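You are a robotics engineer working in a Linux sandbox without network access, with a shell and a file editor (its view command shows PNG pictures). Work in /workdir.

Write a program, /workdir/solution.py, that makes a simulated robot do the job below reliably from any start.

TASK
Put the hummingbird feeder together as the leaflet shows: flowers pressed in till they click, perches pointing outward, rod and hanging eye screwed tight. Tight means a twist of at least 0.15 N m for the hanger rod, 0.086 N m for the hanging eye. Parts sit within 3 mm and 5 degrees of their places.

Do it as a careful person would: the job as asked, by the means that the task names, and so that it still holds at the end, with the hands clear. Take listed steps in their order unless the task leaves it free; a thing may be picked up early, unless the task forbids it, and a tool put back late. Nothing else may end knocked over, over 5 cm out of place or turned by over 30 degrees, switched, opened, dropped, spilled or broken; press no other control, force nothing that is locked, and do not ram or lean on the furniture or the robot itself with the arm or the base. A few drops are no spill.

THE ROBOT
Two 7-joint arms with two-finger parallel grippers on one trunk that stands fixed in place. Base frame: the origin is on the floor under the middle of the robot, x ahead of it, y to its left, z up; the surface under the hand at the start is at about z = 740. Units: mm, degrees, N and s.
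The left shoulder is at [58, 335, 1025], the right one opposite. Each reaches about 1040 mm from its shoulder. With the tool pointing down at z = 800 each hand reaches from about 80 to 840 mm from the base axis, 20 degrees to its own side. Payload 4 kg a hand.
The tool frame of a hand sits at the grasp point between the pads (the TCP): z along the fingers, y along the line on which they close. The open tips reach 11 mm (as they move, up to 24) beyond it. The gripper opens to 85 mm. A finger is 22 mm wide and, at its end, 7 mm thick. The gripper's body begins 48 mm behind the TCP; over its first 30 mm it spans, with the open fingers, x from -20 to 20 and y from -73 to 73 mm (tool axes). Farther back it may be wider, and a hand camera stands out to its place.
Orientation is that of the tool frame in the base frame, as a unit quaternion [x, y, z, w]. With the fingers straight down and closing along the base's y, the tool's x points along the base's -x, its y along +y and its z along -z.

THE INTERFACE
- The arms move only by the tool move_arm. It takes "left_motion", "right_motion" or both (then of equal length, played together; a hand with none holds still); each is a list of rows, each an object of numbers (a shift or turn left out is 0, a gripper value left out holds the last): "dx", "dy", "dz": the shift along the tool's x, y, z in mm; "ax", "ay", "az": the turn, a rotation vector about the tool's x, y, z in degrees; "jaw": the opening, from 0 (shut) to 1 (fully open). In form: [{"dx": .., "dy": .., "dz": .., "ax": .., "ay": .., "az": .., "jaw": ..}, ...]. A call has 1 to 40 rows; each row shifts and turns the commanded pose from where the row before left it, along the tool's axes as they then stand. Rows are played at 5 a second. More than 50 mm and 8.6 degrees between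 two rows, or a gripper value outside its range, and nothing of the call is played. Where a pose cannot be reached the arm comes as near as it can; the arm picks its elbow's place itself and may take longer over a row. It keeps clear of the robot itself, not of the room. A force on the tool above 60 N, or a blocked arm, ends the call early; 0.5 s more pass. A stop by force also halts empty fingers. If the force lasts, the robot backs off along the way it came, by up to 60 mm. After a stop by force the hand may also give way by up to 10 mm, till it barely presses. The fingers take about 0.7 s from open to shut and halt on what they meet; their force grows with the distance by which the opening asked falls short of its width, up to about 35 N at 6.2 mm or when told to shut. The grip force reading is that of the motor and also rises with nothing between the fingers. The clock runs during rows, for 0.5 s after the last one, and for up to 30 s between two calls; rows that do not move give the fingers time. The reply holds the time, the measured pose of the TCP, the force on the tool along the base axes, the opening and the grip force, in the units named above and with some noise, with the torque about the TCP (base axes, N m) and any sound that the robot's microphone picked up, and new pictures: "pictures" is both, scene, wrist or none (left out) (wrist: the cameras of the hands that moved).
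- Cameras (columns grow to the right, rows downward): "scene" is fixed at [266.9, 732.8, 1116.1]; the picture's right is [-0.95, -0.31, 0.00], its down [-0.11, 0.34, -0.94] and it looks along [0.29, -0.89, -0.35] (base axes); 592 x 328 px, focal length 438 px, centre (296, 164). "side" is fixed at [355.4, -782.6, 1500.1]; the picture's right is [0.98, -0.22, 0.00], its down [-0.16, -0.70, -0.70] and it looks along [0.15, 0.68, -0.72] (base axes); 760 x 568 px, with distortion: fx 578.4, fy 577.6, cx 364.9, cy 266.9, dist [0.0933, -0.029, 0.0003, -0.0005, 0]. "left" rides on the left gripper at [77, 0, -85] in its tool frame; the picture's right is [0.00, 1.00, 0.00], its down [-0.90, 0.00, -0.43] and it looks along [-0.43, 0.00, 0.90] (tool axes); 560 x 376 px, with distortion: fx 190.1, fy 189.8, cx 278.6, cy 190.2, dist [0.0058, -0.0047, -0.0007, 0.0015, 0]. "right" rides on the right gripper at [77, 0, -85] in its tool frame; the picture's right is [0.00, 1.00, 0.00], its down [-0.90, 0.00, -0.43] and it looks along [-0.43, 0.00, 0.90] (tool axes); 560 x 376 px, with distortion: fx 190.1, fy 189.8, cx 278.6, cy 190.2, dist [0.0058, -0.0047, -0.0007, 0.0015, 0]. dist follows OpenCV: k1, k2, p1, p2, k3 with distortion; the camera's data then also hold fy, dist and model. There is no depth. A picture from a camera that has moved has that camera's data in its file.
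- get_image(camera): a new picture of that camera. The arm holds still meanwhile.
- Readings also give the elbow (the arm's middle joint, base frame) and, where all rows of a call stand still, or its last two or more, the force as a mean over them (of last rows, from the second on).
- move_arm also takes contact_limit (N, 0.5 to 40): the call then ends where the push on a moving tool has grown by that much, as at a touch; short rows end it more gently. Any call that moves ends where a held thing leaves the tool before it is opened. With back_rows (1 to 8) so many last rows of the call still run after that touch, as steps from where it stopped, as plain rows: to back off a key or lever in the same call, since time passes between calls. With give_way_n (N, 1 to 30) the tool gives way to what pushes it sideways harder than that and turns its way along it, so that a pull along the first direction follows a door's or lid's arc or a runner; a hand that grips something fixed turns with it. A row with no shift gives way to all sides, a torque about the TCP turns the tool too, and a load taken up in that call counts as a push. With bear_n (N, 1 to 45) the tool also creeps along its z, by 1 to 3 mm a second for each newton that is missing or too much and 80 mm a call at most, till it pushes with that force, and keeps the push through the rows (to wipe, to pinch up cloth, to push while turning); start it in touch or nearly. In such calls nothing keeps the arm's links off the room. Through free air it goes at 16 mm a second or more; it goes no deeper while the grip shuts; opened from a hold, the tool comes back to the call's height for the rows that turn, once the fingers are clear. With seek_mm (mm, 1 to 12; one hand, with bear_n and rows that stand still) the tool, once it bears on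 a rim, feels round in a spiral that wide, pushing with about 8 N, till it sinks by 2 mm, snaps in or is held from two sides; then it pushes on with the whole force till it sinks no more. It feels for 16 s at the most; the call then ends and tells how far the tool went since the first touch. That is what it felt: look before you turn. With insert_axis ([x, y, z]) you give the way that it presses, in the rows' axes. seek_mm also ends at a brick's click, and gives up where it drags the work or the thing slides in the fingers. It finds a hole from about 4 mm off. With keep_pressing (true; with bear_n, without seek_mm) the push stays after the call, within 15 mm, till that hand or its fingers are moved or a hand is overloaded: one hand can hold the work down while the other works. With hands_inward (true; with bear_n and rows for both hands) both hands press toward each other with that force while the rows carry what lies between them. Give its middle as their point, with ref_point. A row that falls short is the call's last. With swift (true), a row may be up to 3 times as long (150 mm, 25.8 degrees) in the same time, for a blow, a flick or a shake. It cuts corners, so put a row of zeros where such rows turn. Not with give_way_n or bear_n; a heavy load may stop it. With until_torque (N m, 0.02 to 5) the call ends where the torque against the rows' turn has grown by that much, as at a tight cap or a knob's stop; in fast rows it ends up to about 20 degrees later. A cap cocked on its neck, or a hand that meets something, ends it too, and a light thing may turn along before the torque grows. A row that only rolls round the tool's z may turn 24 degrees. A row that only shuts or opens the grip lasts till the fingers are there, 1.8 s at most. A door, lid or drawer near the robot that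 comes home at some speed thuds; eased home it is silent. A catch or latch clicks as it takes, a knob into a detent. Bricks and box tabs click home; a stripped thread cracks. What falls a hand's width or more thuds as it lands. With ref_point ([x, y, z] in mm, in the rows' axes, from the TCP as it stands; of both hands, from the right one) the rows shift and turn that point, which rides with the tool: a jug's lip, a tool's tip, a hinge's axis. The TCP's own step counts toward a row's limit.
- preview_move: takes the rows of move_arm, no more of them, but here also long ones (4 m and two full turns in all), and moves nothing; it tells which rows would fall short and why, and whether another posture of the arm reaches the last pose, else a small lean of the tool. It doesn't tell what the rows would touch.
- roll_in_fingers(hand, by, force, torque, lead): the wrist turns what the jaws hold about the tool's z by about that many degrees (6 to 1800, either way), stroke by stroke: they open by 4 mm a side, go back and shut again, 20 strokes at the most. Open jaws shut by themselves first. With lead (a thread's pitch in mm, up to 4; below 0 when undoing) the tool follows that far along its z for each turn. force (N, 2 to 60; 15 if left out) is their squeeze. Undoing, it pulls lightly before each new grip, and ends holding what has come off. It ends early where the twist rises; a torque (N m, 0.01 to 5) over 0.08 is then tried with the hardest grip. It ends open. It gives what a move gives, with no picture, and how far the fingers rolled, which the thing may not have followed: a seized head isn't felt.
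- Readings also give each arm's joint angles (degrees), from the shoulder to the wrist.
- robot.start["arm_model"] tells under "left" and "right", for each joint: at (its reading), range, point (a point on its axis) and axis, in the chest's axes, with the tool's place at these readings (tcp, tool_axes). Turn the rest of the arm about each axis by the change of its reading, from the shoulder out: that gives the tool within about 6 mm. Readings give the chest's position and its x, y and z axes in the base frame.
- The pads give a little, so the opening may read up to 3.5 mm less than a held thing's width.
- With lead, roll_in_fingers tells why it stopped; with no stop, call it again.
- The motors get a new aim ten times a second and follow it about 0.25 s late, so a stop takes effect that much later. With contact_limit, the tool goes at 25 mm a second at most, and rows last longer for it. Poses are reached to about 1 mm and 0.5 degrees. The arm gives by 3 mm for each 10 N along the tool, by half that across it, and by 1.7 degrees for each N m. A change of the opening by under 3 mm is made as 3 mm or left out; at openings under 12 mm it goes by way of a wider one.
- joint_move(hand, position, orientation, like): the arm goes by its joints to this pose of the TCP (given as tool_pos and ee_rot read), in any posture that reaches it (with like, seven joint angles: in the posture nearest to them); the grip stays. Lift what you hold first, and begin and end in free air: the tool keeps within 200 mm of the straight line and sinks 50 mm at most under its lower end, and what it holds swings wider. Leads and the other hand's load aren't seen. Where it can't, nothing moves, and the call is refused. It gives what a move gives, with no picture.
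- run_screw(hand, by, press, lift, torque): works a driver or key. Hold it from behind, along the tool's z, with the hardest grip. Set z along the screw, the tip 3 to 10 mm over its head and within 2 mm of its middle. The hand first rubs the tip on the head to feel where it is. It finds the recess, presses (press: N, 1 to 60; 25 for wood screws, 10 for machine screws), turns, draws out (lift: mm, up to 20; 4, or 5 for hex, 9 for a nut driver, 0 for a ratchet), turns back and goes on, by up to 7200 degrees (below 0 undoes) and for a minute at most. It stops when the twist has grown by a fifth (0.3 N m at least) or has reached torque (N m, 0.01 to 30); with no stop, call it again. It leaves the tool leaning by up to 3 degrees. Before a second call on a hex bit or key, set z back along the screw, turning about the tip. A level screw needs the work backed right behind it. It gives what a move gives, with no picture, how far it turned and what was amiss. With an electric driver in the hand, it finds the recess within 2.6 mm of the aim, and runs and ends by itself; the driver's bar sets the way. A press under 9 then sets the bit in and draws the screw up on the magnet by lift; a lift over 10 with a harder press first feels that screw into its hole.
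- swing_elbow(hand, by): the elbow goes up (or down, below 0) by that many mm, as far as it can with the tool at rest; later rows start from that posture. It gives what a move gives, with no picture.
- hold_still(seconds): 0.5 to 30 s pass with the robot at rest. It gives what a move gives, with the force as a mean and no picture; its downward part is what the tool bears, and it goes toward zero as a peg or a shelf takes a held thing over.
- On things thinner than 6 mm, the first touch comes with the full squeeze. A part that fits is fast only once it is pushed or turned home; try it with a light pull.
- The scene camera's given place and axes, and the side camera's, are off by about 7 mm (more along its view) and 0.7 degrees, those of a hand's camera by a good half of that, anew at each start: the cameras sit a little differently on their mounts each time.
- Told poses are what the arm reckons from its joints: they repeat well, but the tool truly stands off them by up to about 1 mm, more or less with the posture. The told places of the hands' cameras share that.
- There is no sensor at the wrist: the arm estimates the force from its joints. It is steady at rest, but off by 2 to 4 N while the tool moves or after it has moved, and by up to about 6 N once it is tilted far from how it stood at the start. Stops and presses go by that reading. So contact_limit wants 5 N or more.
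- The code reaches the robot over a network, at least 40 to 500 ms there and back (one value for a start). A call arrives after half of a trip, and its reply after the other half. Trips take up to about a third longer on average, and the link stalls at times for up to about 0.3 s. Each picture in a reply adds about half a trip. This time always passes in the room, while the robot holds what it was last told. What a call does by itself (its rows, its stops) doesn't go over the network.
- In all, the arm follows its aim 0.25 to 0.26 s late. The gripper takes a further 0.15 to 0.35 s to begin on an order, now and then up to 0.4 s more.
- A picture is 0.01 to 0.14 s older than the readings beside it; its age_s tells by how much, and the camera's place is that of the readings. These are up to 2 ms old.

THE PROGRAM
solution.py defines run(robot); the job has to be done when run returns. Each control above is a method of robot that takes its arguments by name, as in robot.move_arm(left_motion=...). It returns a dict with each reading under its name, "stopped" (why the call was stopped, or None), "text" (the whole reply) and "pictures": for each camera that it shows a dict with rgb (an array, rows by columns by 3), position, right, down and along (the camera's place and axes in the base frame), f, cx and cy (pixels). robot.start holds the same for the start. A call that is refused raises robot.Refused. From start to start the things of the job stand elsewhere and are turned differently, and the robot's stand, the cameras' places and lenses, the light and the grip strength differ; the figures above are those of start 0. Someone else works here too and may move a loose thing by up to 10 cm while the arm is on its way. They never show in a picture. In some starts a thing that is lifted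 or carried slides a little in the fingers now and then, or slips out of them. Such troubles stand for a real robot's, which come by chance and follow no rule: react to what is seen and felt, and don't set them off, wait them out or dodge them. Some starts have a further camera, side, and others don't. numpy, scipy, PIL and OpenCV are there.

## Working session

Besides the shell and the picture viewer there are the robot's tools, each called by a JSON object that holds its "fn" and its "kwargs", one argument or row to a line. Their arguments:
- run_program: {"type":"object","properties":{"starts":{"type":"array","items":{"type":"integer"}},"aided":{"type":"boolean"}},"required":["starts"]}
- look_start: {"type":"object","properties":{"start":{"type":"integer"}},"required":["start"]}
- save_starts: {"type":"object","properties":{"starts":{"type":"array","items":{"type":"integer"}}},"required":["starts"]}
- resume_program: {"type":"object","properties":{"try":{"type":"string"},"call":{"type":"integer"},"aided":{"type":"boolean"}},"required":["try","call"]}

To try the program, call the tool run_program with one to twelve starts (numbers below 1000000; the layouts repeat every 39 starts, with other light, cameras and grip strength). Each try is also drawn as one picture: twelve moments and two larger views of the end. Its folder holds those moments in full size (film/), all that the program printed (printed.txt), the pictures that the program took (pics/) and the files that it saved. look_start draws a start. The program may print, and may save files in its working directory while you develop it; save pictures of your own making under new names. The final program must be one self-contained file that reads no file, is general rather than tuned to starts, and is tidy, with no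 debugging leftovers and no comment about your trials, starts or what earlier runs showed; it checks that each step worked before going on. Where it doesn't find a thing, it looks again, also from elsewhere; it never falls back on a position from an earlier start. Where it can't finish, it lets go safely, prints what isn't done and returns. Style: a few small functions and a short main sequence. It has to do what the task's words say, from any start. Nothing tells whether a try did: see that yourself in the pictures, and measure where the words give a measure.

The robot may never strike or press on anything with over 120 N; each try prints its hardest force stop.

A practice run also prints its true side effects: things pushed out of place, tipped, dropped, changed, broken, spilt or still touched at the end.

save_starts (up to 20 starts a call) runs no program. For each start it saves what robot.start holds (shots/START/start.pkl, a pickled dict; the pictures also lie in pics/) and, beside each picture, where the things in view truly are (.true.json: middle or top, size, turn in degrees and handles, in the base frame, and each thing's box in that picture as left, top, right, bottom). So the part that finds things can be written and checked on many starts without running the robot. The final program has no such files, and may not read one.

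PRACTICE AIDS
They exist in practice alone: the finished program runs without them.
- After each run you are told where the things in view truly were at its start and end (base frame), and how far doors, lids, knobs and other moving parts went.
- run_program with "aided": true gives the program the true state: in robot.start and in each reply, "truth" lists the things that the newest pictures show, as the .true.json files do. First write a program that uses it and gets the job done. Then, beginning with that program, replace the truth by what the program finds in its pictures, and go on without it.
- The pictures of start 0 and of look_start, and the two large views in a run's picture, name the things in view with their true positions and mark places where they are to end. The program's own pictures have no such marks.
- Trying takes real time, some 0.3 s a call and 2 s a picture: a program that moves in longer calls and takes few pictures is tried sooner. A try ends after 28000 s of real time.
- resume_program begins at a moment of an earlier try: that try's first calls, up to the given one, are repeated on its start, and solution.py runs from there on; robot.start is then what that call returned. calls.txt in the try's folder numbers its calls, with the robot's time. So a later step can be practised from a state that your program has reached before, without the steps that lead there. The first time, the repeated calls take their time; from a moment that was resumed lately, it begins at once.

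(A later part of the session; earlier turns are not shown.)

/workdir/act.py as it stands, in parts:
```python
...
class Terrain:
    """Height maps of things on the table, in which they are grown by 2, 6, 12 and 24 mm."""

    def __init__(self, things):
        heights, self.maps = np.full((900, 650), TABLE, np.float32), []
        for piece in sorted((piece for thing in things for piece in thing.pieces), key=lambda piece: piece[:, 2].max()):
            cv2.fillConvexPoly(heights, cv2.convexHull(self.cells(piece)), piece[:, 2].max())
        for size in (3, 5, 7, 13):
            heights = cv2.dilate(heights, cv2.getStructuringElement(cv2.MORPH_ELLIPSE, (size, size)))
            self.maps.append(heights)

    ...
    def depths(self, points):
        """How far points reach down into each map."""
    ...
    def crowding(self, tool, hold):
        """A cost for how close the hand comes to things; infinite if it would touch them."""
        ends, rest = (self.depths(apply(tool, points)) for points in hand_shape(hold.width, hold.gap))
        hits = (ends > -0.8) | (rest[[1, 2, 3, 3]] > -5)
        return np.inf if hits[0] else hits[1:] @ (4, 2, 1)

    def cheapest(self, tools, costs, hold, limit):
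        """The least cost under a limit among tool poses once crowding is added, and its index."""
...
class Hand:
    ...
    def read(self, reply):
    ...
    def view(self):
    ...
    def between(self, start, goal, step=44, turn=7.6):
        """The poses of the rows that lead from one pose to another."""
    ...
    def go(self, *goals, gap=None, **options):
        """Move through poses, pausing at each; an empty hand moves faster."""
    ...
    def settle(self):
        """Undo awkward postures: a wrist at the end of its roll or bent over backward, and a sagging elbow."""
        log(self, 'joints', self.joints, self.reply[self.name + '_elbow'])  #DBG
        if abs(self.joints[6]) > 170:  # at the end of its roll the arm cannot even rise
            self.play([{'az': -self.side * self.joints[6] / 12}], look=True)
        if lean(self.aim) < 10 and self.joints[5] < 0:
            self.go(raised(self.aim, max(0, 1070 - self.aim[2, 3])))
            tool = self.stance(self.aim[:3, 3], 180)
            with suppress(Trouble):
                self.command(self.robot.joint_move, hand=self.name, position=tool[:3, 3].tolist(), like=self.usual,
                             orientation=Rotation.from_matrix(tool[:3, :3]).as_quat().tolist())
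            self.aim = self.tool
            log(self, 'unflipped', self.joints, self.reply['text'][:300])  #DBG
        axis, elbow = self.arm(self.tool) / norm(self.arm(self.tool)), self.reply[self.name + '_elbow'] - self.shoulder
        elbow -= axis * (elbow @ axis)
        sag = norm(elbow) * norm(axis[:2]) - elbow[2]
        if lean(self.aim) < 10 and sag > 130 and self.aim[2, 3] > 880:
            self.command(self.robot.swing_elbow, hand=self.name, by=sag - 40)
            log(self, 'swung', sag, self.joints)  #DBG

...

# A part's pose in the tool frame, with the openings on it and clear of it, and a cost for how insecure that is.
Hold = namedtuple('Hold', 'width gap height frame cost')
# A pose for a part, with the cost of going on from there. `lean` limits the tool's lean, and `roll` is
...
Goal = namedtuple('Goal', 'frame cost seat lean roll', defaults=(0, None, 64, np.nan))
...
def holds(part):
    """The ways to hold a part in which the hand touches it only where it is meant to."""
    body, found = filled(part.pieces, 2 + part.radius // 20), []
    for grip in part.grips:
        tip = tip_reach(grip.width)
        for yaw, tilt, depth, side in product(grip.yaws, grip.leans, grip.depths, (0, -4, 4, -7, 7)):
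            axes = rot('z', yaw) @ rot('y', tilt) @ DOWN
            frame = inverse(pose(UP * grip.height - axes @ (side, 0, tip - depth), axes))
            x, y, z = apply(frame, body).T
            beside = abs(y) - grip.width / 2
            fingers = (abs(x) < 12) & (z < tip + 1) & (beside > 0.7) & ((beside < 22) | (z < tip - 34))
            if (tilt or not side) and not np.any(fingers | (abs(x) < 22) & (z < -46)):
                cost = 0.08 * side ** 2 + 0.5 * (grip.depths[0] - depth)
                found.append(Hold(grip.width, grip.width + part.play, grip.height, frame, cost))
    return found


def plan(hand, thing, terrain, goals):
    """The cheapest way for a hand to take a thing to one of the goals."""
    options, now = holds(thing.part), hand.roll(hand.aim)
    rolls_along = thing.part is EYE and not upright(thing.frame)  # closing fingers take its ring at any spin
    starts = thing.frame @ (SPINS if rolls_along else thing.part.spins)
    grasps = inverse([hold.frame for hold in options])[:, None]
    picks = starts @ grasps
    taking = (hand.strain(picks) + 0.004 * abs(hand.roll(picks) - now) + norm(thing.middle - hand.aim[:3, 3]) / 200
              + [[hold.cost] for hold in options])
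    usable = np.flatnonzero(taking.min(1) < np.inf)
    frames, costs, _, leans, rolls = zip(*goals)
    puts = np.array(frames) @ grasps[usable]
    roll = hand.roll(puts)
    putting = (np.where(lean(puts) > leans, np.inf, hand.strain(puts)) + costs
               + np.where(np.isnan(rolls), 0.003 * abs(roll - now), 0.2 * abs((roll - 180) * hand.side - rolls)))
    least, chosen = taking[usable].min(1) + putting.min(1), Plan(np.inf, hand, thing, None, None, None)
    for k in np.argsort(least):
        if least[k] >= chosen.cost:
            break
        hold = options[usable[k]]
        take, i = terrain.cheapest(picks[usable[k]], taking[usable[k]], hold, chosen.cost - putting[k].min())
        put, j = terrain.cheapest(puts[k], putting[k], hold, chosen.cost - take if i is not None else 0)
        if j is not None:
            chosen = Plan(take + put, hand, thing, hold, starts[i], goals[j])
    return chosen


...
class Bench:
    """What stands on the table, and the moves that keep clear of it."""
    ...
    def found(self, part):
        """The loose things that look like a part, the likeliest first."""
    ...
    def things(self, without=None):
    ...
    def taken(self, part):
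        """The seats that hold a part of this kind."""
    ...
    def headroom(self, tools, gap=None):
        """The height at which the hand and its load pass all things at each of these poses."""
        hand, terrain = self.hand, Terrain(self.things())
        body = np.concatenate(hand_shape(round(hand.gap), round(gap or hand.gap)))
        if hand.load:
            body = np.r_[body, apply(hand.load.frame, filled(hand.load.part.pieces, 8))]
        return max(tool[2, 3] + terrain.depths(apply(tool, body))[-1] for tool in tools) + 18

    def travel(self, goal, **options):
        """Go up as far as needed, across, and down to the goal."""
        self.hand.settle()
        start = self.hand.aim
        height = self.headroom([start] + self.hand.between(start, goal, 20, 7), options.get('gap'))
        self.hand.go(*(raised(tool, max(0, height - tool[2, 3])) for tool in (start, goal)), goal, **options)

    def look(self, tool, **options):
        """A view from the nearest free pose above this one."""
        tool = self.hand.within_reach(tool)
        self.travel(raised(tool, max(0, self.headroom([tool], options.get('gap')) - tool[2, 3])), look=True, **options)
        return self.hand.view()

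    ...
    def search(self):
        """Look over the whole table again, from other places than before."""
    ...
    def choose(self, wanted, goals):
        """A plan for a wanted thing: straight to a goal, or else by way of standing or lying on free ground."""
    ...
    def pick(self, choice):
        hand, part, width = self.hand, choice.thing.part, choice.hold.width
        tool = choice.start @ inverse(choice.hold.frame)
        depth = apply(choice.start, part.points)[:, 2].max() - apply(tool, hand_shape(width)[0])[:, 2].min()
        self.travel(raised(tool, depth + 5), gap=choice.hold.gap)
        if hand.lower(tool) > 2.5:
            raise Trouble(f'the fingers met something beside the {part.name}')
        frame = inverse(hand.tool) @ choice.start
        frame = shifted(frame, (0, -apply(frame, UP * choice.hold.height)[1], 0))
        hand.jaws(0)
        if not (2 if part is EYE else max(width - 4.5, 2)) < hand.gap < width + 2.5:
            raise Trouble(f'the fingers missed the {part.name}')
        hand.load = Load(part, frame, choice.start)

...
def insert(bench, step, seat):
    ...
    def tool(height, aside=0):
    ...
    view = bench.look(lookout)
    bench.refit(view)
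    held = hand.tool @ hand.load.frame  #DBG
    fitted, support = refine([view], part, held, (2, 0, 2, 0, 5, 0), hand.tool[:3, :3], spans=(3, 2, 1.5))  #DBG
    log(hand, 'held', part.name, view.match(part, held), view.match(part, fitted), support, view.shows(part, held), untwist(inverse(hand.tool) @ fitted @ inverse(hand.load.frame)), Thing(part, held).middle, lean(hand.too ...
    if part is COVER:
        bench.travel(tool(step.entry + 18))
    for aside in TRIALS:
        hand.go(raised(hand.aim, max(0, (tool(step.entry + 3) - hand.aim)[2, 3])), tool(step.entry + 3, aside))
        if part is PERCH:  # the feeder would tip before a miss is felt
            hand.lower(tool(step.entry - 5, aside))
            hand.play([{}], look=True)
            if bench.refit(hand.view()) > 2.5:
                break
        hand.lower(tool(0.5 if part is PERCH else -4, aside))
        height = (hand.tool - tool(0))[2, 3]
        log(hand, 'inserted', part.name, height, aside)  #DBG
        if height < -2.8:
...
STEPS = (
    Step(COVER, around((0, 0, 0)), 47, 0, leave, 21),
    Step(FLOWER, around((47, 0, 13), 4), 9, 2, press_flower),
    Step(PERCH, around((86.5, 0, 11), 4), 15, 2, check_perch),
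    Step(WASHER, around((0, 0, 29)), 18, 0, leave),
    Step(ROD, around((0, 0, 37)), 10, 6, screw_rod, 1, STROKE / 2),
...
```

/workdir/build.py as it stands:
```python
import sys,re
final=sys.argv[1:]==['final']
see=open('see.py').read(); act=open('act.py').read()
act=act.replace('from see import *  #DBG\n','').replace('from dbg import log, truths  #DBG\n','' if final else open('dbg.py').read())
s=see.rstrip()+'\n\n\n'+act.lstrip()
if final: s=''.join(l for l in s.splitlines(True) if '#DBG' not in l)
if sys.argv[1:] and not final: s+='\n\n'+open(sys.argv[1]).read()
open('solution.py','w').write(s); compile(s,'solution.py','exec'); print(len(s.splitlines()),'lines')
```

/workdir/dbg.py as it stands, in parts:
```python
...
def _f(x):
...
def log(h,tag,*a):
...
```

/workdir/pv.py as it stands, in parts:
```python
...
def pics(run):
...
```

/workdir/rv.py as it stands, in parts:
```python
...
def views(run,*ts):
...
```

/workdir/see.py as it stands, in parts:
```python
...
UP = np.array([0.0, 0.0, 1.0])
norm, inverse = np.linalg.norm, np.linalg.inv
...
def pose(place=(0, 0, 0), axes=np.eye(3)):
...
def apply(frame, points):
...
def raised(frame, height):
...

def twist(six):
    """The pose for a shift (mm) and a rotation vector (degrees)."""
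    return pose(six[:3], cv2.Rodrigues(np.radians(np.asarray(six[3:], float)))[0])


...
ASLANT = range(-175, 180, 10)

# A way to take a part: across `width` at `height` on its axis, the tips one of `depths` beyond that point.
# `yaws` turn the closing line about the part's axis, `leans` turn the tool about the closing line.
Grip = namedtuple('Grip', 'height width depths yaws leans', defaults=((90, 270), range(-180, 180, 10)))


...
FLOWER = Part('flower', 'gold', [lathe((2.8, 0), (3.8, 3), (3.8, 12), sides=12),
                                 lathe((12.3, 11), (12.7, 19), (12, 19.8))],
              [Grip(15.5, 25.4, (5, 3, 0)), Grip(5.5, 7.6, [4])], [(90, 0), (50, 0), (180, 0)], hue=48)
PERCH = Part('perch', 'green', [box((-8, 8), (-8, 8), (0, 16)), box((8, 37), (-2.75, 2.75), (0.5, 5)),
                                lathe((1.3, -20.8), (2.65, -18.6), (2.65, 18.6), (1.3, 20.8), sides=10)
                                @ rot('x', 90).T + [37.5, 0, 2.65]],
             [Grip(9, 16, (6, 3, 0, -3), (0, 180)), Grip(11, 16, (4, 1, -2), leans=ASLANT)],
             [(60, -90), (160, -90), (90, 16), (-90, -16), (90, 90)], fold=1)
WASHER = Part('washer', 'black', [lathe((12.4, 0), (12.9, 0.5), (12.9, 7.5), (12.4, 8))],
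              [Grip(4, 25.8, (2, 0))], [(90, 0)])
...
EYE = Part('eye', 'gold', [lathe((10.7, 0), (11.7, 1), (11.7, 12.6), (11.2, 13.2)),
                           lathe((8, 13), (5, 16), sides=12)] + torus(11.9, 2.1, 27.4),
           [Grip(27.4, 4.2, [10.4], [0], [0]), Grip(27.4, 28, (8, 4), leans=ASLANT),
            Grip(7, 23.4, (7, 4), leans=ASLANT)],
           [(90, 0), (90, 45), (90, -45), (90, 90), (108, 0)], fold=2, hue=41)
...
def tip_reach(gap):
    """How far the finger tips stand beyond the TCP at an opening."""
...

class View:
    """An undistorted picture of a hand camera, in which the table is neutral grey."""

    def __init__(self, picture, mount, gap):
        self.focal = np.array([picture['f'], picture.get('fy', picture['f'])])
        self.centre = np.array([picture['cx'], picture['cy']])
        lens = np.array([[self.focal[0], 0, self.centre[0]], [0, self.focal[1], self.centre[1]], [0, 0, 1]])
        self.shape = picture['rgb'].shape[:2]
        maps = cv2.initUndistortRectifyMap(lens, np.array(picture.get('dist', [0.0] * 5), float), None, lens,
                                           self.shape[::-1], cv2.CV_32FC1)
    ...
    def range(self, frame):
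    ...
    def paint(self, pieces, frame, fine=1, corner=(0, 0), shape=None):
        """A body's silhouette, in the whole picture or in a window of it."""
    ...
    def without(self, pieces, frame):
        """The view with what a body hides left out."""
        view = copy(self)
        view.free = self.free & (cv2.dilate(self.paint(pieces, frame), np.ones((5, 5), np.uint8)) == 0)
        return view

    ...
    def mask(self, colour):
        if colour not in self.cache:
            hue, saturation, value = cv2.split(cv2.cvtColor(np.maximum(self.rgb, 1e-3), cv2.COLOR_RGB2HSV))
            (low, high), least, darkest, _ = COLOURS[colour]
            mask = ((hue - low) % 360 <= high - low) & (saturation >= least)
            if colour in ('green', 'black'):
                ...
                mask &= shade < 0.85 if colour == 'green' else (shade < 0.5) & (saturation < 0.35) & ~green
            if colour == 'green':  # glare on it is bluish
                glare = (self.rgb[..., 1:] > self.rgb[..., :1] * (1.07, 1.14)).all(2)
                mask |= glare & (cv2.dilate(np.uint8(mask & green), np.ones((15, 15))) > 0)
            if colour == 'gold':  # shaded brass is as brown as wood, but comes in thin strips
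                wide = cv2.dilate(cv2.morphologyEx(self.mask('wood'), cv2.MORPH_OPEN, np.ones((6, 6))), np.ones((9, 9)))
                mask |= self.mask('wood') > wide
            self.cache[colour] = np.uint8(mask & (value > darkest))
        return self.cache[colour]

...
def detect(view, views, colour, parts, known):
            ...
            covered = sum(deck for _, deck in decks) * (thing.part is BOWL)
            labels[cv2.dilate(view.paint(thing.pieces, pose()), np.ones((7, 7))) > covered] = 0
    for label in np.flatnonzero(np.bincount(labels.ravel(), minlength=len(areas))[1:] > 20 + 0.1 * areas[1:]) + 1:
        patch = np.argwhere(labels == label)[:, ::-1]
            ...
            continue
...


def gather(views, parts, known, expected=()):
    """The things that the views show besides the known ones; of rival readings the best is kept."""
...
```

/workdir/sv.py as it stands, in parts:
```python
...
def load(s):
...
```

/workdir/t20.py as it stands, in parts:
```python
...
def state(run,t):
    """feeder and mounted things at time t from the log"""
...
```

View /workdir/v/m.png

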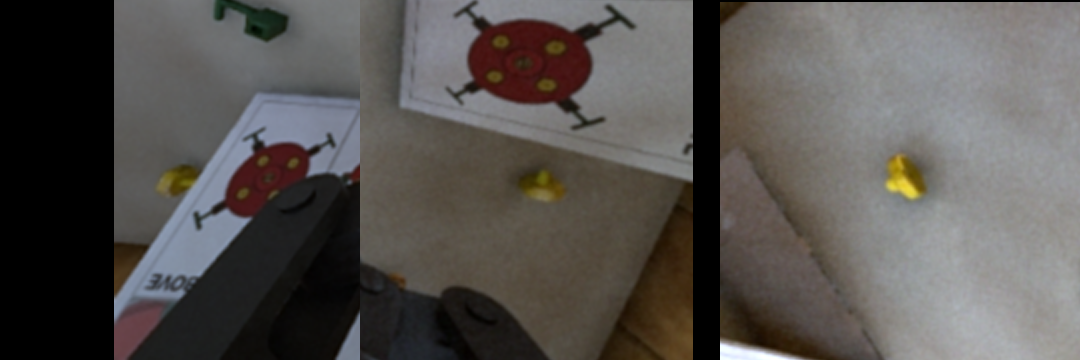

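```bash
cd /workdir && python - <<'E'
s=open('see.py').read(); a=open('act.py').read()
def r(t,o,n):
    assert t.count(o)==1,(t.count(o),o); return t.replace(o,n)
s=r(s,'''            if colour == 'green':  # glare on it is bluish
                glare = (self.rgb[..., 1:] > self.rgb[..., :1] * (1.07, 1.14)).all(2)
                mask |= glare & (cv2.dilate(np.uint8(mask & green), np.ones((15, 15))) > 0)
''','''            if colour == 'green':  # glare on it is bluish, and red behind it bleeds into its edges
                mask |= near(mask & green, 7) & (self.rgb[..., 1:] > self.rgb[..., :1] * (1.07, 1.14)).all(2)
                mask |= near(mask, 1) & near(self.mask('red'), 2) & (self.rgb[..., 1] > 0.65 * self.rgb[..., 0])
''')
s=r(s,'''                wide = cv2.dilate(cv2.morphologyEx(self.mask('wood'), cv2.MORPH_OPEN, np.ones((6, 6))), np.ones((9, 9)))
                mask |= self.mask('wood') > wide
''','''                mask |= self.mask('wood') > near(cv2.morphologyEx(self.mask('wood'), cv2.MORPH_OPEN, np.ones((6, 6))), 4)
''')
s=r(s,'''        view.free = self.free & (cv2.dilate(self.paint(pieces, frame), np.ones((5, 5), np.uint8)) == 0)
''','''        view.free = self.free & ~near(self.paint(pieces, frame), 2)
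''')
s=r(s,'''            labels[cv2.dilate(view.paint(thing.pieces, pose()), np.ones((7, 7))) > covered] = 0
''','''            labels[near(view.paint(thing.pieces, pose()), 3) > covered] = 0
''')
s=r(s,'''class View:
''','''def near(mask, pixels):
    return cv2.dilate(np.uint8(mask), np.ones((2 * pixels + 1,) * 2)) > 0


class View:
''')
s=r(s,'''# A way to take a part: across `width` at `height` on its axis, the tips one of `depths` beyond that point.
# `yaws` turn the closing line about the part's axis, `leans` turn the tool about the closing line.
Grip = namedtuple('Grip', 'height width depths yaws leans', defaults=((90, 270), range(-180, 180, 10)))
''','''# A way to take a part: across `width` at `height` and `ahead` of its axis, the tips one of `depths` beyond that point.
# `yaws` turn the closing line about the part's axis, `leans` turn the tool about the closing line.
Grip = namedtuple('Grip', 'height width depths yaws leans ahead', defaults=((90, 270), range(-180, 180, 10), 0))
''')
s=r(s,'''             [Grip(9, 16, (6, 3, 0, -3), (0, 180)), Grip(11, 16, (4, 1, -2), leans=ASLANT)],
''','''             [Grip(9, 16, (6, 3, 0, -3), (0, 180)), Grip(11, 16, (4, 1, -2), leans=ASLANT),
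              Grip(3, 5.5, [2], (0, 180), [0], ahead=21.5)],
''')
a=r(a,'''Hold = namedtuple('Hold', 'width gap height frame cost')''','''Hold = namedtuple('Hold', 'width gap point frame cost')''')
a=r(a,'''        tip = tip_reach(grip.width)
''','''        tip, point = tip_reach(grip.width), np.array([grip.ahead, 0, grip.height])
''')
a=r(a,'''pose(UP * grip.height - axes @''','''pose(point - axes @''')
a=r(a,'''                cost = 0.08 * side ** 2 + 0.5 * (grip.depths[0] - depth)
                found.append(Hold(grip.width, grip.width + part.play, grip.height, frame, cost))
''','''                cost = 0.08 * side ** 2 + 0.5 * (grip.depths[0] - depth) + grip.ahead
                found.append(Hold(grip.width, grip.width + part.play, point, frame, cost))
''')
a=r(a,'''-apply(frame, UP * choice.hold.height)[1]''','''-apply(frame, choice.hold.point)[1]''')
a=r(a,'''# A part's pose in the tool frame, with the openings on it and clear of it, and a cost for how insecure that is.
''','''# The openings on a part and clear of it, the point gripped, its pose in the tool frame, and a cost for insecurity.
''')
open('see.py','w').write(s); open('act.py','w').write(a)
E
python t24.py 028_start18 485,-70,785 green 509.5 512.6 && cp v/m.png v/m1.png && python t24.py 028_start40 350,-200,785 green 374 377.4 && cp v/m.png v/m2.png && python -c "
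import cv2,numpy as np
cv2.imwrite('v/m.png',np.hstack([cv2.imread('v/m1.png'),cv2.imread('v/m2.png')]))"; python -c "
from act import *
print([ (h.width,h.cost) for h in holds(PERCH) if h.width<10])"
```

```text
[perch[483.8 -86.4 779.8] y50 t0 s0.53]
['perch[483.8 -86.4 779.8] y50 t0 s0.53']
['perch[483.8 -86.4 779.8] y50 t0 s0.53']
[perch[ 348.2 -171.9  794. ] y-75 t27 s0.54]
['perch[ 350.4 -181.   805.9] y-73 t136 s0.52']
['perch[ 348.2 -171.9  794. ] y-75 t27 s0.54']
[(5.5, 21.5), (5.5, 21.5)]
```

View /workdir/v/m.png

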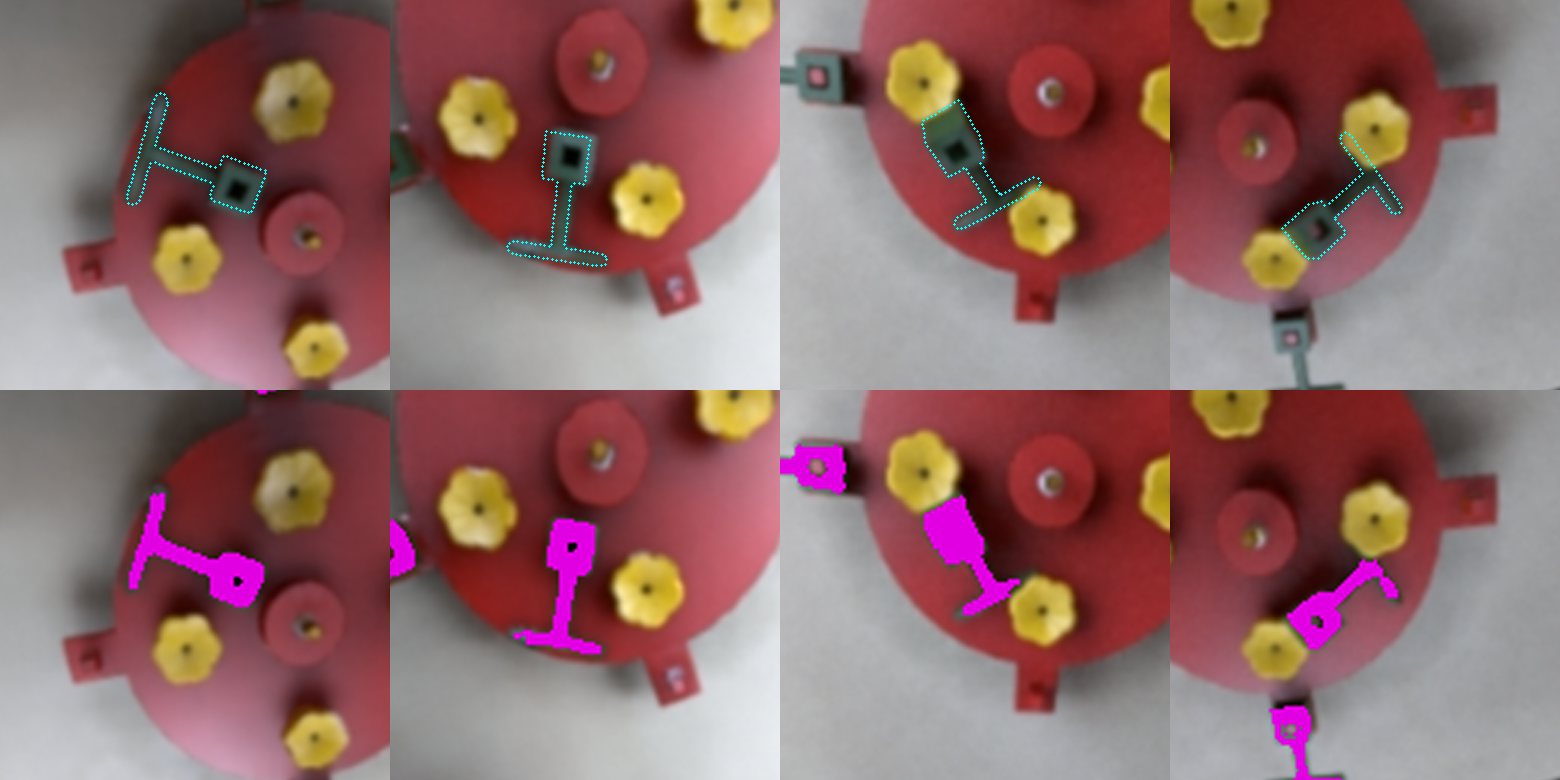

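```bash
cd /workdir && python - <<'E'
s=open('see.py').read(); a=open('act.py').read()
def r(t,o,n):
    assert t.count(o)==1,(t.count(o),o); return t.replace(o,n)
a=r(a,'''        """The height at which the hand and its load pass all things at each of these poses."""''','''        """For each of these poses, the height at which the hand and its load pass all things."""''')
a=r(a,'''        return max(tool[2, 3] + terrain.depths(apply(tool, body))[-1] for tool in tools) + 18
''','''        return np.array([tool[2, 3] + terrain.depths(apply(tool, body))[-1] + 18 for tool in tools])
''')
a=r(a,'''        """Go up as far as needed, across, and down to the goal."""
        self.hand.settle()
        start = self.hand.aim
        height = self.headroom([start] + self.hand.between(start, goal, 20, 7), options.get('gap'))
        self.hand.go(*(raised(tool, max(0, height - tool[2, 3])) for tool in (start, goal)), goal, **options)
''','''        """Go up as far as needed, across, and down to the goal. A part that would roll off is kept low at first."""
        hand = self.hand
        hand.settle()
        way = [hand.aim] + hand.between(hand.aim, goal, 20, 7)
        heights = np.maximum.accumulate(self.headroom(way, options.get('gap')))
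        low = np.maximum(heights + 15, hand.aim[2, 3])
        k = np.argmax((heights[-1] - low - 20).clip(0) * np.arange(len(way)))
        k *= bool(hand.load) and hand.load.part in (FLOWER, WASHER, EYE)
        corners = [raised(tool, low[k] - tool[2, 3]) for tool in (way[0], way[k]) if k]
        corners += [raised(tool, max(0, heights[-1] - tool[2, 3])) for tool in (corners[-1] if k else way[0], goal)]
        hand.go(*corners, goal, **options)
''')
a=r(a,'''self.headroom([tool], options.get('gap')) - tool[2, 3]))''','''self.headroom([tool], options.get('gap'))[0] - tool[2, 3]))''')
open('see.py','w').write(s); open('act.py','w').write(a)
E
awk 'length>120 && !/#DBG/ {print FILENAME": "FNR": "length}' see.py act.py; ls shots | head -50 | tr '\n' ' '; cat > t30.py <<'E'
from t20 import *
from rv import _f
import pickle,act
class R:
    start=pickle.load(open('shots/0/start.pkl','rb'))
    class Refused(Exception): pass
act.log=lambda *a:None
for run,ts,at in (('028_start18',(509.5,512.6),(485,-70,785)),('028_start40',(374,377.4),(350,-200,785))):
    V=views(run,*ts); F,K=state(run,ts[-1]); b=Bench(R); b.edge=250
    b.feeder=F; b.fixed=K[-1:]; b.mounted=[(t.part,inverse(F)@t.frame) for t in K[:-1]]
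    b.loose=[t for t in gather(V,[PERCH],K)]; print(_f(b.loose))
    seats=[s for s in STEPS[2].seats if not any(norm(s-o)<1 for o in b.taken(PERCH))]
    t=time.time(); print(_f(b.choose(lambda:b.found(PERCH),[Goal(F@s,0,s,36) for s in seats])),time.time()-t)
E
python t30.py
```

```text
see.py: 306: 121
act.py: 356: 122
0 1 10 11 12 13 14 15 16 17 18 19 2 20 21 22 23 24 25 26 27 28 29 3 30 31 32 33 34 35 36 37 38 4 5 6 7 8 9 [perch[483.8 -86.4 779.8] y50 t0 s0.53]
None 13.199445009231567
[perch[ 348.2 -171.9  794. ] y-75 t27 s0.54]
cost 16.9 right perch[ 348.2 -171.9  794. ] y-75 t27 s0.54 w16 hc4.5 lean 17 roll 87 -> [ 365. -252.  780.] t0 seat 3.6527349948883057
```

```bash
cd /workdir && python - <<'E'
s=open('see.py').read(); a=open('act.py').read()
def r(t,o,n):
    assert t.count(o)==1,(t.count(o),o); return t.replace(o,n)
a=r(a,'''    for k in np.argsort(least):
        if least[k] >= chosen.cost:
            break
        hold = options[usable[k]]
        take, i = terrain.cheapest(picks[usable[k]], taking[usable[k]], hold, chosen.cost - putting[k].min())
''','''    for k, (narrower, risk) in product(np.argsort(least), ((0, 0), (6, 18))):
        if least[k] >= chosen.cost:
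            break
        hold = options[usable[k]]._replace(gap=options[usable[k]].gap - narrower)
        take, i = terrain.cheapest(picks[usable[k]], taking[usable[k]] + risk, hold, chosen.cost - putting[k].min())
''')
a=r(a,'''        self.travel(raised(tool, max(0, self.headroom([tool], options.get('gap'))[0] - tool[2, 3])), look=True, **options)
''','''        self.travel(at_least(tool, *self.headroom([tool], options.get('gap'))), look=True, **options)
''')
a=r(a,'''        corners += [raised(tool, max(0, heights[-1] - tool[2, 3])) for tool in (corners[-1] if k else way[0], goal)]
        hand.go(*corners, goal, **options)
''','''        corners += [at_least(tool, heights[-1]) for tool in (corners[-1] if k else way[0], goal)]
        hand.go(*corners, goal, **options)
''')
a=r(a,'''self.go(raised(self.aim, max(0, 1070 - self.aim[2, 3])))''','''self.go(at_least(self.aim, 1070))''')
a=r(a,'''        hand.go(raised(hand.aim, max(0, (tool(step.entry + 3) - hand.aim)[2, 3])), tool(step.entry + 3, aside))
''','''        hand.go(at_least(hand.aim, tool(step.entry + 3)[2, 3]), tool(step.entry + 3, aside))
''')
s=r(s,'''def twist(six):''','''def at_least(frame, height):
    return raised(frame, max(0, height - frame[2, 3]))


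def twist(six):''')
s=r(s,'''                mask |= self.mask('wood') > near(cv2.morphologyEx(self.mask('wood'), cv2.MORPH_OPEN, np.ones((6, 6))), 4)
''','''                wood = self.mask('wood')
                mask |= wood > near(cv2.morphologyEx(wood, cv2.MORPH_OPEN, np.ones((6, 6))), 4)
''')
open('see.py','w').write(s); open('act.py','w').write(a)
E
awk 'length>120 && !/#DBG/ {print FILENAME": "FNR": "length}' see.py act.py; python t30.py; sed -n '/def travel/,/def viewpoint/p' act.py
```

```text
[perch[483.8 -86.4 779.8] y50 t0 s0.53]
cost 52.0 left perch[483.8 -86.4 779.8] y50 t0 s0.53 w5.5 hc21.5 lean 0 roll 93 -> [473. -19. 780.] t0 seat 15.449799299240112
[perch[ 348.2 -171.9  794. ] y-75 t27 s0.54]
cost 16.9 right perch[ 348.2 -171.9  794. ] y-75 t27 s0.54 w16 hc4.5 lean 17 roll 87 -> [ 365. -252.  780.] t0 seat 3.8487966060638428
    def travel(self, goal, **options):
        """Go up as far as needed, across, and down to the goal. A part that would roll off is kept low at first."""
        hand = self.hand
        hand.settle()
        way = [hand.aim] + hand.between(hand.aim, goal, 20, 7)
        heights = np.maximum.accumulate(self.headroom(way, options.get('gap')))
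        low = np.maximum(heights + 15, hand.aim[2, 3])
        k = np.argmax((heights[-1] - low - 20).clip(0) * np.arange(len(way)))
        k *= bool(hand.load) and hand.load.part in (FLOWER, WASHER, EYE)
        corners = [raised(tool, low[k] - tool[2, 3]) for tool in (way[0], way[k]) if k]
        corners += [at_least(tool, heights[-1]) for tool in (corners[-1] if k else way[0], goal)]
        hand.go(*corners, goal, **options)

    def look(self, tool, **options):
        """A view from the nearest free pose above this one."""
        tool = self.hand.within_reach(tool)
        self.travel(at_least(tool, *self.headroom([tool], options.get('gap'))), look=True, **options)
        return self.hand.view()

    def viewpoint(self, thing, axes):
```

```bash
cd /workdir && python - <<'E'
a=open('act.py').read()
i=a.index('    def travel('); j=a.index('    def look(self')
a=a[:i]+'''    def travel(self, goal, **options):
        """Go up as far as needed, across, and down to the goal."""
        hand = self.hand
        hand.settle()
        way, corners = [hand.aim] + hand.between(hand.aim, goal, 20, 7), [hand.aim]
        heights = np.maximum.accumulate(self.headroom(way, options.get('gap')))
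        low = np.maximum(heights + 15, hand.aim[2, 3])
        k = np.argmax((heights[-1] - low - 20).clip(0) * np.arange(len(way)))
        if k and hand.load and hand.load.part in (FLOWER, WASHER, EYE):  # what can roll away is kept low at first
            corners = [raised(tool, low[k] - tool[2, 3]) for tool in (way[0], way[k])]
        hand.go(*corners, at_least(corners[-1], heights[-1]), at_least(goal, heights[-1]), goal, **options)

'''+a[j:]
open('act.py','w').write(a)
E
cat mkres.py; python mkres.py 028_start18 506.2; cat x6.py | cut -c1-250
```

```text
"""mkres.py RUN T: harness x6.py that goes on from time T of a run, and the call number"""
from t20 import *
import sys
run,t=sys.argv[1],float(sys.argv[2])
L=[l for l in open(f'runs/{run}/log.txt') if l.startswith('[') and '|' in l[:10] and float(l[1:l.index('|')])<=t]
F,K=state(run,t); done=[(k,j) for th in K for k in (0,1,2) for j,s in enumerate(STEPS[k].seats) if th.part is STEPS[k].part and norm((F@s-th.frame)[:3,3])<1]
done+=[(k,0) for k in (3,4,5,6) if any(f'inserted {STEPS[k].part.name}' in l for l in L)]
if done[-1][0]>2: done=[(k,j) for k in range(done[-1][0]+1) for j in range(len(STEPS[k].seats))]
m=re.search(r'rack\[(.*?)\] y(\S+)',[l for l in L if ' notice ' in l][-1]); M=mounts(run)
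hand=[l for l in L if ' play ' in l[:25]][-1].split()[1]
open('x6.py','w').write(f'''
def run(robot):
    robot.start.setdefault('arm_model', {{'left':{{'point':[0,[58,335,0]]}},'right':{{'point':[0,[58,-335,0]]}}}})
    b=Bench(robot); b.hand=b.hands[{int(hand=='r')}]; b.edge=210
    for h,m in zip(b.hands,{[untwist(M[h]).round(3).tolist() for h in 'lr']}): h.mount=twist(np.array(m)); h.usual=[-16.8,30.6,-51.4,84.9,24.2,76.1,0]
    b.feeder=np.array({F.tolist()}); done={done}
    b.mounted=[(BOWL,UNDER_COVER)]+[(STEPS[k].part,STEPS[k].seats[j]) for k,j in done]
    b.fixed=[Thing(LEAFLET,np.array({K[-1].frame.tolist()})),Thing(RACK,pose({list(map(float,m[1].split()))},rot('z',{m[2]})))]
    b.search()
    todo=[s for k,s in enumerate(STEPS) for j in range(len(s.seats)) if (k,j) not in done][:{sys.argv[3] if len(sys.argv)>3 else 1}]
    for step in todo: b.persist(mount,step,attempts=4)
    if todo[-1].part is EYE: b.persist(square_perches, attempts=3)
    b.park()
''')
print(done,hand,[l.strip() for l in open(f'runs/{run}/calls.txt') if re.match(r' *\d+ [\d.]+ s',l) and float(l.split()[1])<=t+.05][-2:])
[(0, 0), (1, 3), (1, 2), (1, 1), (1, 0), (2, 3), (2, 2), (2, 0)] r ['178 504.7 s move_arm', '179 506.2 s move_arm']

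def run(robot):
    robot.start.setdefault('arm_model', {'left':{'point':[0,[58,335,0]]},'right':{'point':[0,[58,-335,0]]}})
    b=Bench(robot); b.hand=b.hands[1]; b.edge=210
    for h,m in zip(b.hands,[[3.29, -0.95, 1.52, -0.51, 0.08, 0.02], [-0.94, -1.32, -3.19, -0.3, 0.07, -0.29]]): h.mount=twist(np.array(m)); h.usual=[-16.8,30.6,-51.4,84.9,24.2,76.1,0]
    b.feeder=np.array([[0.9827744470593314, 0.18480905336921544, 0.0, 456.67], [-0.18480905336921544, 0.9827744470593314, 0.0, -104.06], [0.0, 0.0, 1.0, 769.0], [0.0, 0.0, 0.0, 1.0]]); done=[(0, 0), (1, 3), (1, 2), (1, 1), (1, 0), (2, 3), (2, 2), (2,
    b.mounted=[(BOWL,UNDER_COVER)]+[(STEPS[k].part,STEPS[k].seats[j]) for k,j in done]
    b.fixed=[Thing(LEAFLET,np.array([[1.0, 0.0, 0.0, 867.5], [0.0, 1.0, 0.0, -13.5], [0.0, 0.0, 1.0, 740.0], [0.0, 0.0, 0.0, 1.0]])),Thing(RACK,pose([546.6, -330.2, 740.0],rot('z',90)))]
    b.search()
    todo=[s for k,s in enumerate(STEPS) for j in range(len(s.seats)) if (k,j) not in done][:1]
    for step in todo: b.persist(mount,step,attempts=4)
    if todo[-1].part is EYE: b.persist(square_perches, attempts=3)
    b.park()
```

```bash
cd /workdir && sed -i 's/^    b=Bench(robot); b.hand/    _v=Hand.view; Hand.view=lambda s:None; b=Bench(robot); Hand.view=_v; b.hand/' mkres.py && python mkres.py 028_start18 506.2 2 && python build.py x6.py
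```

```text
[(0, 0), (1, 3), (1, 2), (1, 1), (1, 0), (2, 3), (2, 2), (2, 0)] r ['178 504.7 s move_arm', '179 506.2 s move_arm']
1547 lines
```

{"fn": "resume_program", "kwargs": {
  "try": "028_start18",
  "call": 179,
  "aided": true
}}

```text
start 18: the program crashed; ended at 1010 s after 128 calls; force stops 0; side effects: none; picture: runs/029_start18/film.png
truly, at the start (base frame, mm): nectar bowl middle [456.0, -105.0, 778.0], turned 147.0 degrees; feeder cover middle [672.0, 165.0, 754.0], turned -14.0 degrees; green perch middle [493.0, -493.0, 748.0], turned -117.0 degrees; green perch middle [644.0, -264.0, 748.0], turned 148.0 degrees; green perch middle [634.0, -532.0, 748.0], turned 34.0 degrees; green perch middle [649.0, -443.0, 748.0], turned -16.0 degrees; sealing washer middle [662.0, 350.0, 744.0], turned 153.0 degrees; ant moat middle [743.0, 342.0, 755.0], turned 59.0 degrees; feeder flower middle [551.0, -281.0, 756.0], turned -159.0 degrees; feeder flower middle [635.0, -334.0, 750.0], turned 115.0 degrees; feeder flower middle [691.0, -328.0, 750.0], turned -51.0 degrees; feeder flower middle [567.0, -473.0, 750.0], turned 50.0 degrees; hanger rod middle [587.0, 352.0, 804.0], turned -57.0 degrees; hanging eye middle [672.0, -80.0, 752.0], turned 109.0 degrees
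truly, at the end (base frame, mm): nectar bowl middle [400.0, -111.0, 778.0], turned 127.0 degrees; feeder cover middle [399.0, -111.0, 783.0], turned -75.0 degrees; green perch middle [349.0, -201.0, 788.0], turned -119.0 degrees; green perch middle [310.0, -61.0, 788.0], turned 150.0 degrees; green perch middle [443.0, -94.0, 788.0], turned 28.0 degrees; green perch middle [489.0, -162.0, 788.0], turned -29.0 degrees; sealing washer middle [662.0, 350.0, 744.0], turned 153.0 degrees; ant moat middle [743.0, 342.0, 755.0], turned 59.0 degrees; feeder flower middle [440.0, -135.0, 792.0], turned 92.0 degrees; feeder flower middle [423.0, -71.0, 792.0], turned 86.0 degrees; feeder flower middle [358.0, -88.0, 792.0], turned -41.0 degrees; feeder flower middle [376.0, -152.0, 792.0], turned 66.0 degrees; hanger rod middle [587.0, 352.0, 804.0], turned -57.0 degrees; hanging eye middle [672.0, -80.0, 752.0], turned 109.0 degrees
Trying again: found no way to take the perch.
Trying again: found no way to take the perch.
Trying again: found no way to take the perch.
Traceback (most recent call last):
  File "solution.py", line 1204, in persist
    return action(self, *arguments)
  File "solution.py", line 1490, in mount
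    raise Trouble(f'found no way to take the {part.name}')
<run_path>.Trouble: found no way to take the perch

The above exception was the direct cause of the following exception:

Traceback (most recent call last):
  File "solution.py", line 1545, in run
    for step in todo: b.persist(mount,step,attempts=4)
                      ~~~~~~~~~^^^^^^^^^^^^^^^^^^^^^^^
  File "solution.py", line 1209, in persist
    raise Trouble(trouble) from trouble
<run_path>.Trouble: found no way to take the perch
```

```bash
cd /workdir; python lv.py 029_start18 500 1100 'TROUB|plan|make|move|notice' 600 | sed -E 's/(moat|washer|rod|eye|leaflet|rack)\[[^]]*\] y\S+ t\S+ s[0-9.]+;? ?//g' | cut -c1-200
```

```text
[550.5] r notice [perch[481.2 -85.5 779.8] y47 t0 s0.57; ] []
[550.5] r plan cost 56.1 right perch[481.2 -85.5 779.8] y47 t0 s0.57 w5.5 hc21.5 lean 0 roll 164 -> [472. -19. 780.] t0 seat MID [481. -86. 788.] TRUTH [([492, -74, 788], 47, 0)]
[584.6] r notice [perch[481.7 -85.2 779.8] y47 t0 s0.63] []
[584.6] r plan None
[645.3] r notice [perch[482.2 -84.6 779.8] y47 t0 s0.70; ] []
[645.3] r plan None
[645.3] r make way [perch[482.2 -84.6 779.8] y47 t0 s0.70] bowl[457.1 -103.7 740. ] y-11 t0 s1.00
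[645.3] r move feeder cost 2.2 right feeder[457.1 -103.7 740. ] y-11 t0 s1.00 w6 hc0 lean 0 roll 101 -> [400. 100. 740.] t0 ground
[696.4] r notice [] []
[696.4] r TROUBLE found no way to take the perch 
[703.1] r notice [perch[420.5 124.3 779.8] y58 t0 s0.46] []
[703.1] r plan None
[763.3] r notice [perch[419.8 123.3 779.8] y58 t0 s0.52; ] []
[763.3] r plan None
[763.3] r make way [perch[419.8 123.3 779.8] y58 t0 s0.52] bowl[398.8 100.3 740. ] y-0 t0 s1.00
[763.3] r move feeder cost 2.2 left feeder[398.8 100.3 740. ] y-0 t0 s1.00 w6 hc0 lean 0 roll 125 -> [400. -110. 740.] t0 ground
[812.5] l notice [] []
[812.5] l TROUBLE found no way to take the perch 
[820.5] l notice [] []
[820.5] l plan None
[858.4] r notice [perch[429.4 -100.2 779.8] y29 t0 s0.70; ] []
[858.4] r plan None
[858.4] r make way [perch[429.4 -100.2 779.8] y29 t0 s0.70] bowl[400. -110.2 740. ] y-29 t0 s1.00
[858.4] r move feeder cost 2.2 right feeder[400. -110.2 740. ] y-29 t0 s1.00 w6 hc0 lean 0 roll 123 -> [400. 100. 740.] t0 ground
[907.4] r notice [perch[430.7 164.8 740. ] y55 t0 s0.55; ] []
[907.4] r TROUBLE found no way to take the perch 
[915.1] r notice [perch[430.7 164.8 740. ] y55 t0 s0.55; ] []
[915.1] r plan None
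[959.4] r notice [perch[419.7 122.5 779.8] y58 t0 s0.48; ] []
[959.4] r plan None
[959.4] r make way [perch[419.7 122.5 779.8] y58 t0 s0.48] bowl[399.2 99.7 740. ] y-0 t0 s1.00
[959.4] r move feeder cost 2.2 left feeder[399.2 99.7 740. ] y-0 t0 s1.00 w6 hc0 lean 0 roll 125 -> [400. -110. 740.] t0 ground
[1009.4] l notice [] []
[1009.4] l TROUBLE found no way to take the perch 
```

```bash
cd /workdir && python - <<'E'
a=open('act.py').read()
def r(t,o,n):
    assert t.count(o)==1,(t.count(o),o); return t.replace(o,n)
a=r(a,'grown by 2, 6, 12 and 24 mm','grown by 0, 2, 6, 12 and 24 mm')
a=r(a,'for size in (3, 5, 7, 13):','for size in (1, 3, 5, 7, 13):')
a=r(a,'''        hits = (ends > -0.8) | (rest[[1, 2, 3, 3]] > -5)
        return np.inf if hits[0] else hits[1:] @ (4, 2, 1)
''','''        hits = (ends > -0.8) | (rest[[2, 2, 3, 4, 4]] > -5)
        return np.inf if hits[0] else hits[1:] @ (30, 4, 2, 1)
''')
open('act.py','w').write(a)
E
python t30.py; python build.py x6.py
```

```text
[perch[483.8 -86.4 779.8] y50 t0 s0.53]
cost 52.0 left perch[483.8 -86.4 779.8] y50 t0 s0.53 w5.5 hc21.5 lean 0 roll 93 -> [473. -19. 780.] t0 seat 16.577150583267212
[perch[ 348.2 -171.9  794. ] y-75 t27 s0.54]
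cost 16.9 right perch[ 348.2 -171.9  794. ] y-75 t27 s0.54 w16 hc4.5 lean 17 roll 87 -> [ 365. -252.  780.] t0 seat 4.335526466369629
1547 lines
```

{"fn": "resume_program", "kwargs": {
  "try": "028_start18",
  "call": 179,
  "aided": true
}}

```text
start 18: the program crashed; ended at 1000 s after 115 calls; force stops 0; side effects: none; picture: runs/030_start18/film.png
truly, at the start (base frame, mm): nectar bowl middle [456.0, -105.0, 778.0], turned 147.0 degrees; feeder cover middle [672.0, 165.0, 754.0], turned -14.0 degrees; green perch middle [493.0, -493.0, 748.0], turned -117.0 degrees; green perch middle [644.0, -264.0, 748.0], turned 148.0 degrees; green perch middle [634.0, -532.0, 748.0], turned 34.0 degrees; green perch middle [649.0, -443.0, 748.0], turned -16.0 degrees; sealing washer middle [662.0, 350.0, 744.0], turned 153.0 degrees; ant moat middle [743.0, 342.0, 755.0], turned 59.0 degrees; feeder flower middle [551.0, -281.0, 756.0], turned -159.0 degrees; feeder flower middle [635.0, -334.0, 750.0], turned 115.0 degrees; feeder flower middle [691.0, -328.0, 750.0], turned -51.0 degrees; feeder flower middle [567.0, -473.0, 750.0], turned 50.0 degrees; hanger rod middle [587.0, 352.0, 804.0], turned -57.0 degrees; hanging eye middle [672.0, -80.0, 752.0], turned 109.0 degrees
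truly, at the end (base frame, mm): nectar bowl middle [401.0, 100.0, 778.0], turned 133.0 degrees; feeder cover middle [400.0, 100.0, 783.0], turned -65.0 degrees; green perch middle [366.0, 3.0, 788.0], turned -108.0 degrees; green perch middle [303.0, 134.0, 788.0], turned 162.0 degrees; green perch middle [440.0, 126.0, 788.0], turned 37.0 degrees; green perch middle [497.0, 66.0, 788.0], turned -19.0 degrees; sealing washer middle [662.0, 350.0, 744.0], turned 153.0 degrees; ant moat middle [743.0, 342.0, 755.0], turned 59.0 degrees; feeder flower middle [444.0, 85.0, 792.0], turned 102.0 degrees; feeder flower middle [416.0, 145.0, 792.0], turned 96.0 degrees; feeder flower middle [356.0, 116.0, 792.0], turned -31.0 degrees; feeder flower middle [384.0, 56.0, 792.0], turned 76.0 degrees; hanger rod middle [587.0, 352.0, 804.0], turned -57.0 degrees; hanging eye middle [672.0, -80.0, 752.0], turned 109.0 degrees
Trying again: the feeder is not where it stood.
Trying again: found no way to take the perch.
Trying again: found no way to take the perch.
Traceback (most recent call last):
  File "solution.py", line 1204, in persist
    return action(self, *arguments)
  File "solution.py", line 1490, in mount
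    raise Trouble(f'found no way to take the {part.name}')
<run_path>.Trouble: found no way to take the perch

The above exception was the direct cause of the following exception:

Traceback (most recent call last):
  File "solution.py", line 1545, in run
    for step in todo: b.persist(mount,step,attempts=4)
                      ~~~~~~~~~^^^^^^^^^^^^^^^^^^^^^^^
  File "solution.py", line 1209, in persist
    raise Trouble(trouble) from trouble
<run_path>.Trouble: found no way to take the perch
```

```bash
cd /workdir; python lv.py 030_start18 500 900 'TROUB|plan|make|move|notice|refit|inserted|perch \[|cl' 600 | sed -E 's/(moat|washer|rod|eye|leaflet|rack)\[[^]]*\] y\S+ t\S+ s[0-9.]+;? ?//g' | cut -c1-230
```

```text
[550.5] r notice [perch[481.2 -85.5 779.8] y47 t0 s0.58; ] []
[550.5] r plan cost 56.1 right perch[481.2 -85.5 779.8] y47 t0 s0.58 w5.5 hc21.5 lean 0 roll 164 -> [472. -19. 780.] t0 seat MID [481. -85. 788.] TRUTH [([492, -74, 788], 47, 0)]
[584.5] r notice [perch[481.7 -85. 779.8] y47 t0 s0.60] []
[584.5] r plan cost 84.1 right perch[481.7 -85. 779.8] y47 t0 s0.60 w5.5 hc21.5 lean 0 roll 165 -> [472. -19. 780.] t0 seat MID [482. -85. 788.] TRUTH [([492, -74, 788], 47, 0)]
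[614.2] r refit [0.66 0.54 0. 0. 0. 0.41] 1.00 [457.16 -103.77] -10.20 TRUE cover [456, -104, 783] y81 t0 perch [-1, -1, -2, -1] 
[618.2] r refit [-0. 0. 0. 0. 0. -0.] 0.00 [457.16 -103.77] -10.20 TRUE cover [457, -104, 783] y80 t0 perch [0, -1, 0, 0] 
[618.2] r TROUBLE the feeder is not where it stood 
[629.6] r notice [perch[478.5 -80.8 779.8] y51 t0 s0.51] []
[629.6] r plan None
[691.2] r notice [perch[478.3 -81.1 779.8] y51 t0 s0.70; ] []
[691.2] r plan None
[691.2] r make way [perch[478.3 -81.1 779.8] y51 t0 s0.70] bowl[456.1 -103.4 740. ] y-5 t0 s1.00
[691.2] r move feeder cost 2.3 right feeder[456.1 -103.4 740. ] y-5 t0 s1.00 w6 hc0 lean 0 roll 96 -> [400. 100. 740.] t0 ground
[723.7] r refit [-0.09 -0.33 0. 0. 0. -0.02] 0.98 [456.01 -103.7 ] -5.19 TRUE cover [455, -104, 783] y85 t0 perch [1, 1, -34, 2] 
[742.7] r notice [] []
[742.7] r TROUBLE found no way to take the perch 
[749.7] r notice [perch[419.7 125. 779.8] y56 t0 s0.46] []
[749.7] r plan None
[810.9] r notice [perch[419.2 123.9 779.8] y56 t0 s0.47; ] []
[810.9] r plan None
[810.9] r make way [perch[419.2 123.9 779.8] y56 t0 s0.47] bowl[399.5 100.1 740. ] y-0 t0 s1.00
[810.9] r move feeder cost 2.2 left feeder[399.5 100.1 740. ] y-0 t0 s1.00 w6 hc0 lean 0 roll 125 -> [400. -110. 740.] t0 ground
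[842.3] l refit [-0.55 -0.3 0. 0. 0. -0.03] 0.99 [398.96 99.84] -0.07 TRUE cover [399, 99, 783] y0 t0 perch [1, 1, -34, 2] 
[858.5] l notice [perch[428.4 -98.1 779.8] y26 t0 s0.71] []
[858.5] l TROUBLE found no way to take the perch 
[865.5] l notice [perch[428.4 -98.1 779.8] y26 t0 s0.71] []
[865.5] l plan None
```

```bash
cd /workdir && python - <<'E'
import cv2,glob,re,numpy as np
from pv import pics
P=pics('028_start37'); f=min(P,key=lambda p:abs(p[0]-420.2))[1]
T=[float(l[1:l.index('|')]) for l in open('runs/030_start18/log.txt') if ' play ' in l[:25] and "'pictures'" in l]
F=sorted(glob.glob('runs/030_start18/pics/*.png'),key=lambda f:int(re.search(r'/(\d+)_\w+.png',f)[1])); print(len(T),len(F),F[:6])
F=F[-len(T):]
g=[F[T.index(t)] for t in (614.2,618.2)]
cv2.imwrite('v/m.png',np.hstack([cv2.imread(x) for x in [f]+g]))
E
```

```text
69 69 ['runs/030_start18/pics/221_left.png', 'runs/030_start18/pics/222_left.png', 'runs/030_start18/pics/223_left.png', 'runs/030_start18/pics/225_left.png', 'runs/030_start18/pics/226_left.png', 'runs/030_start18/pics/227_left.png']
```

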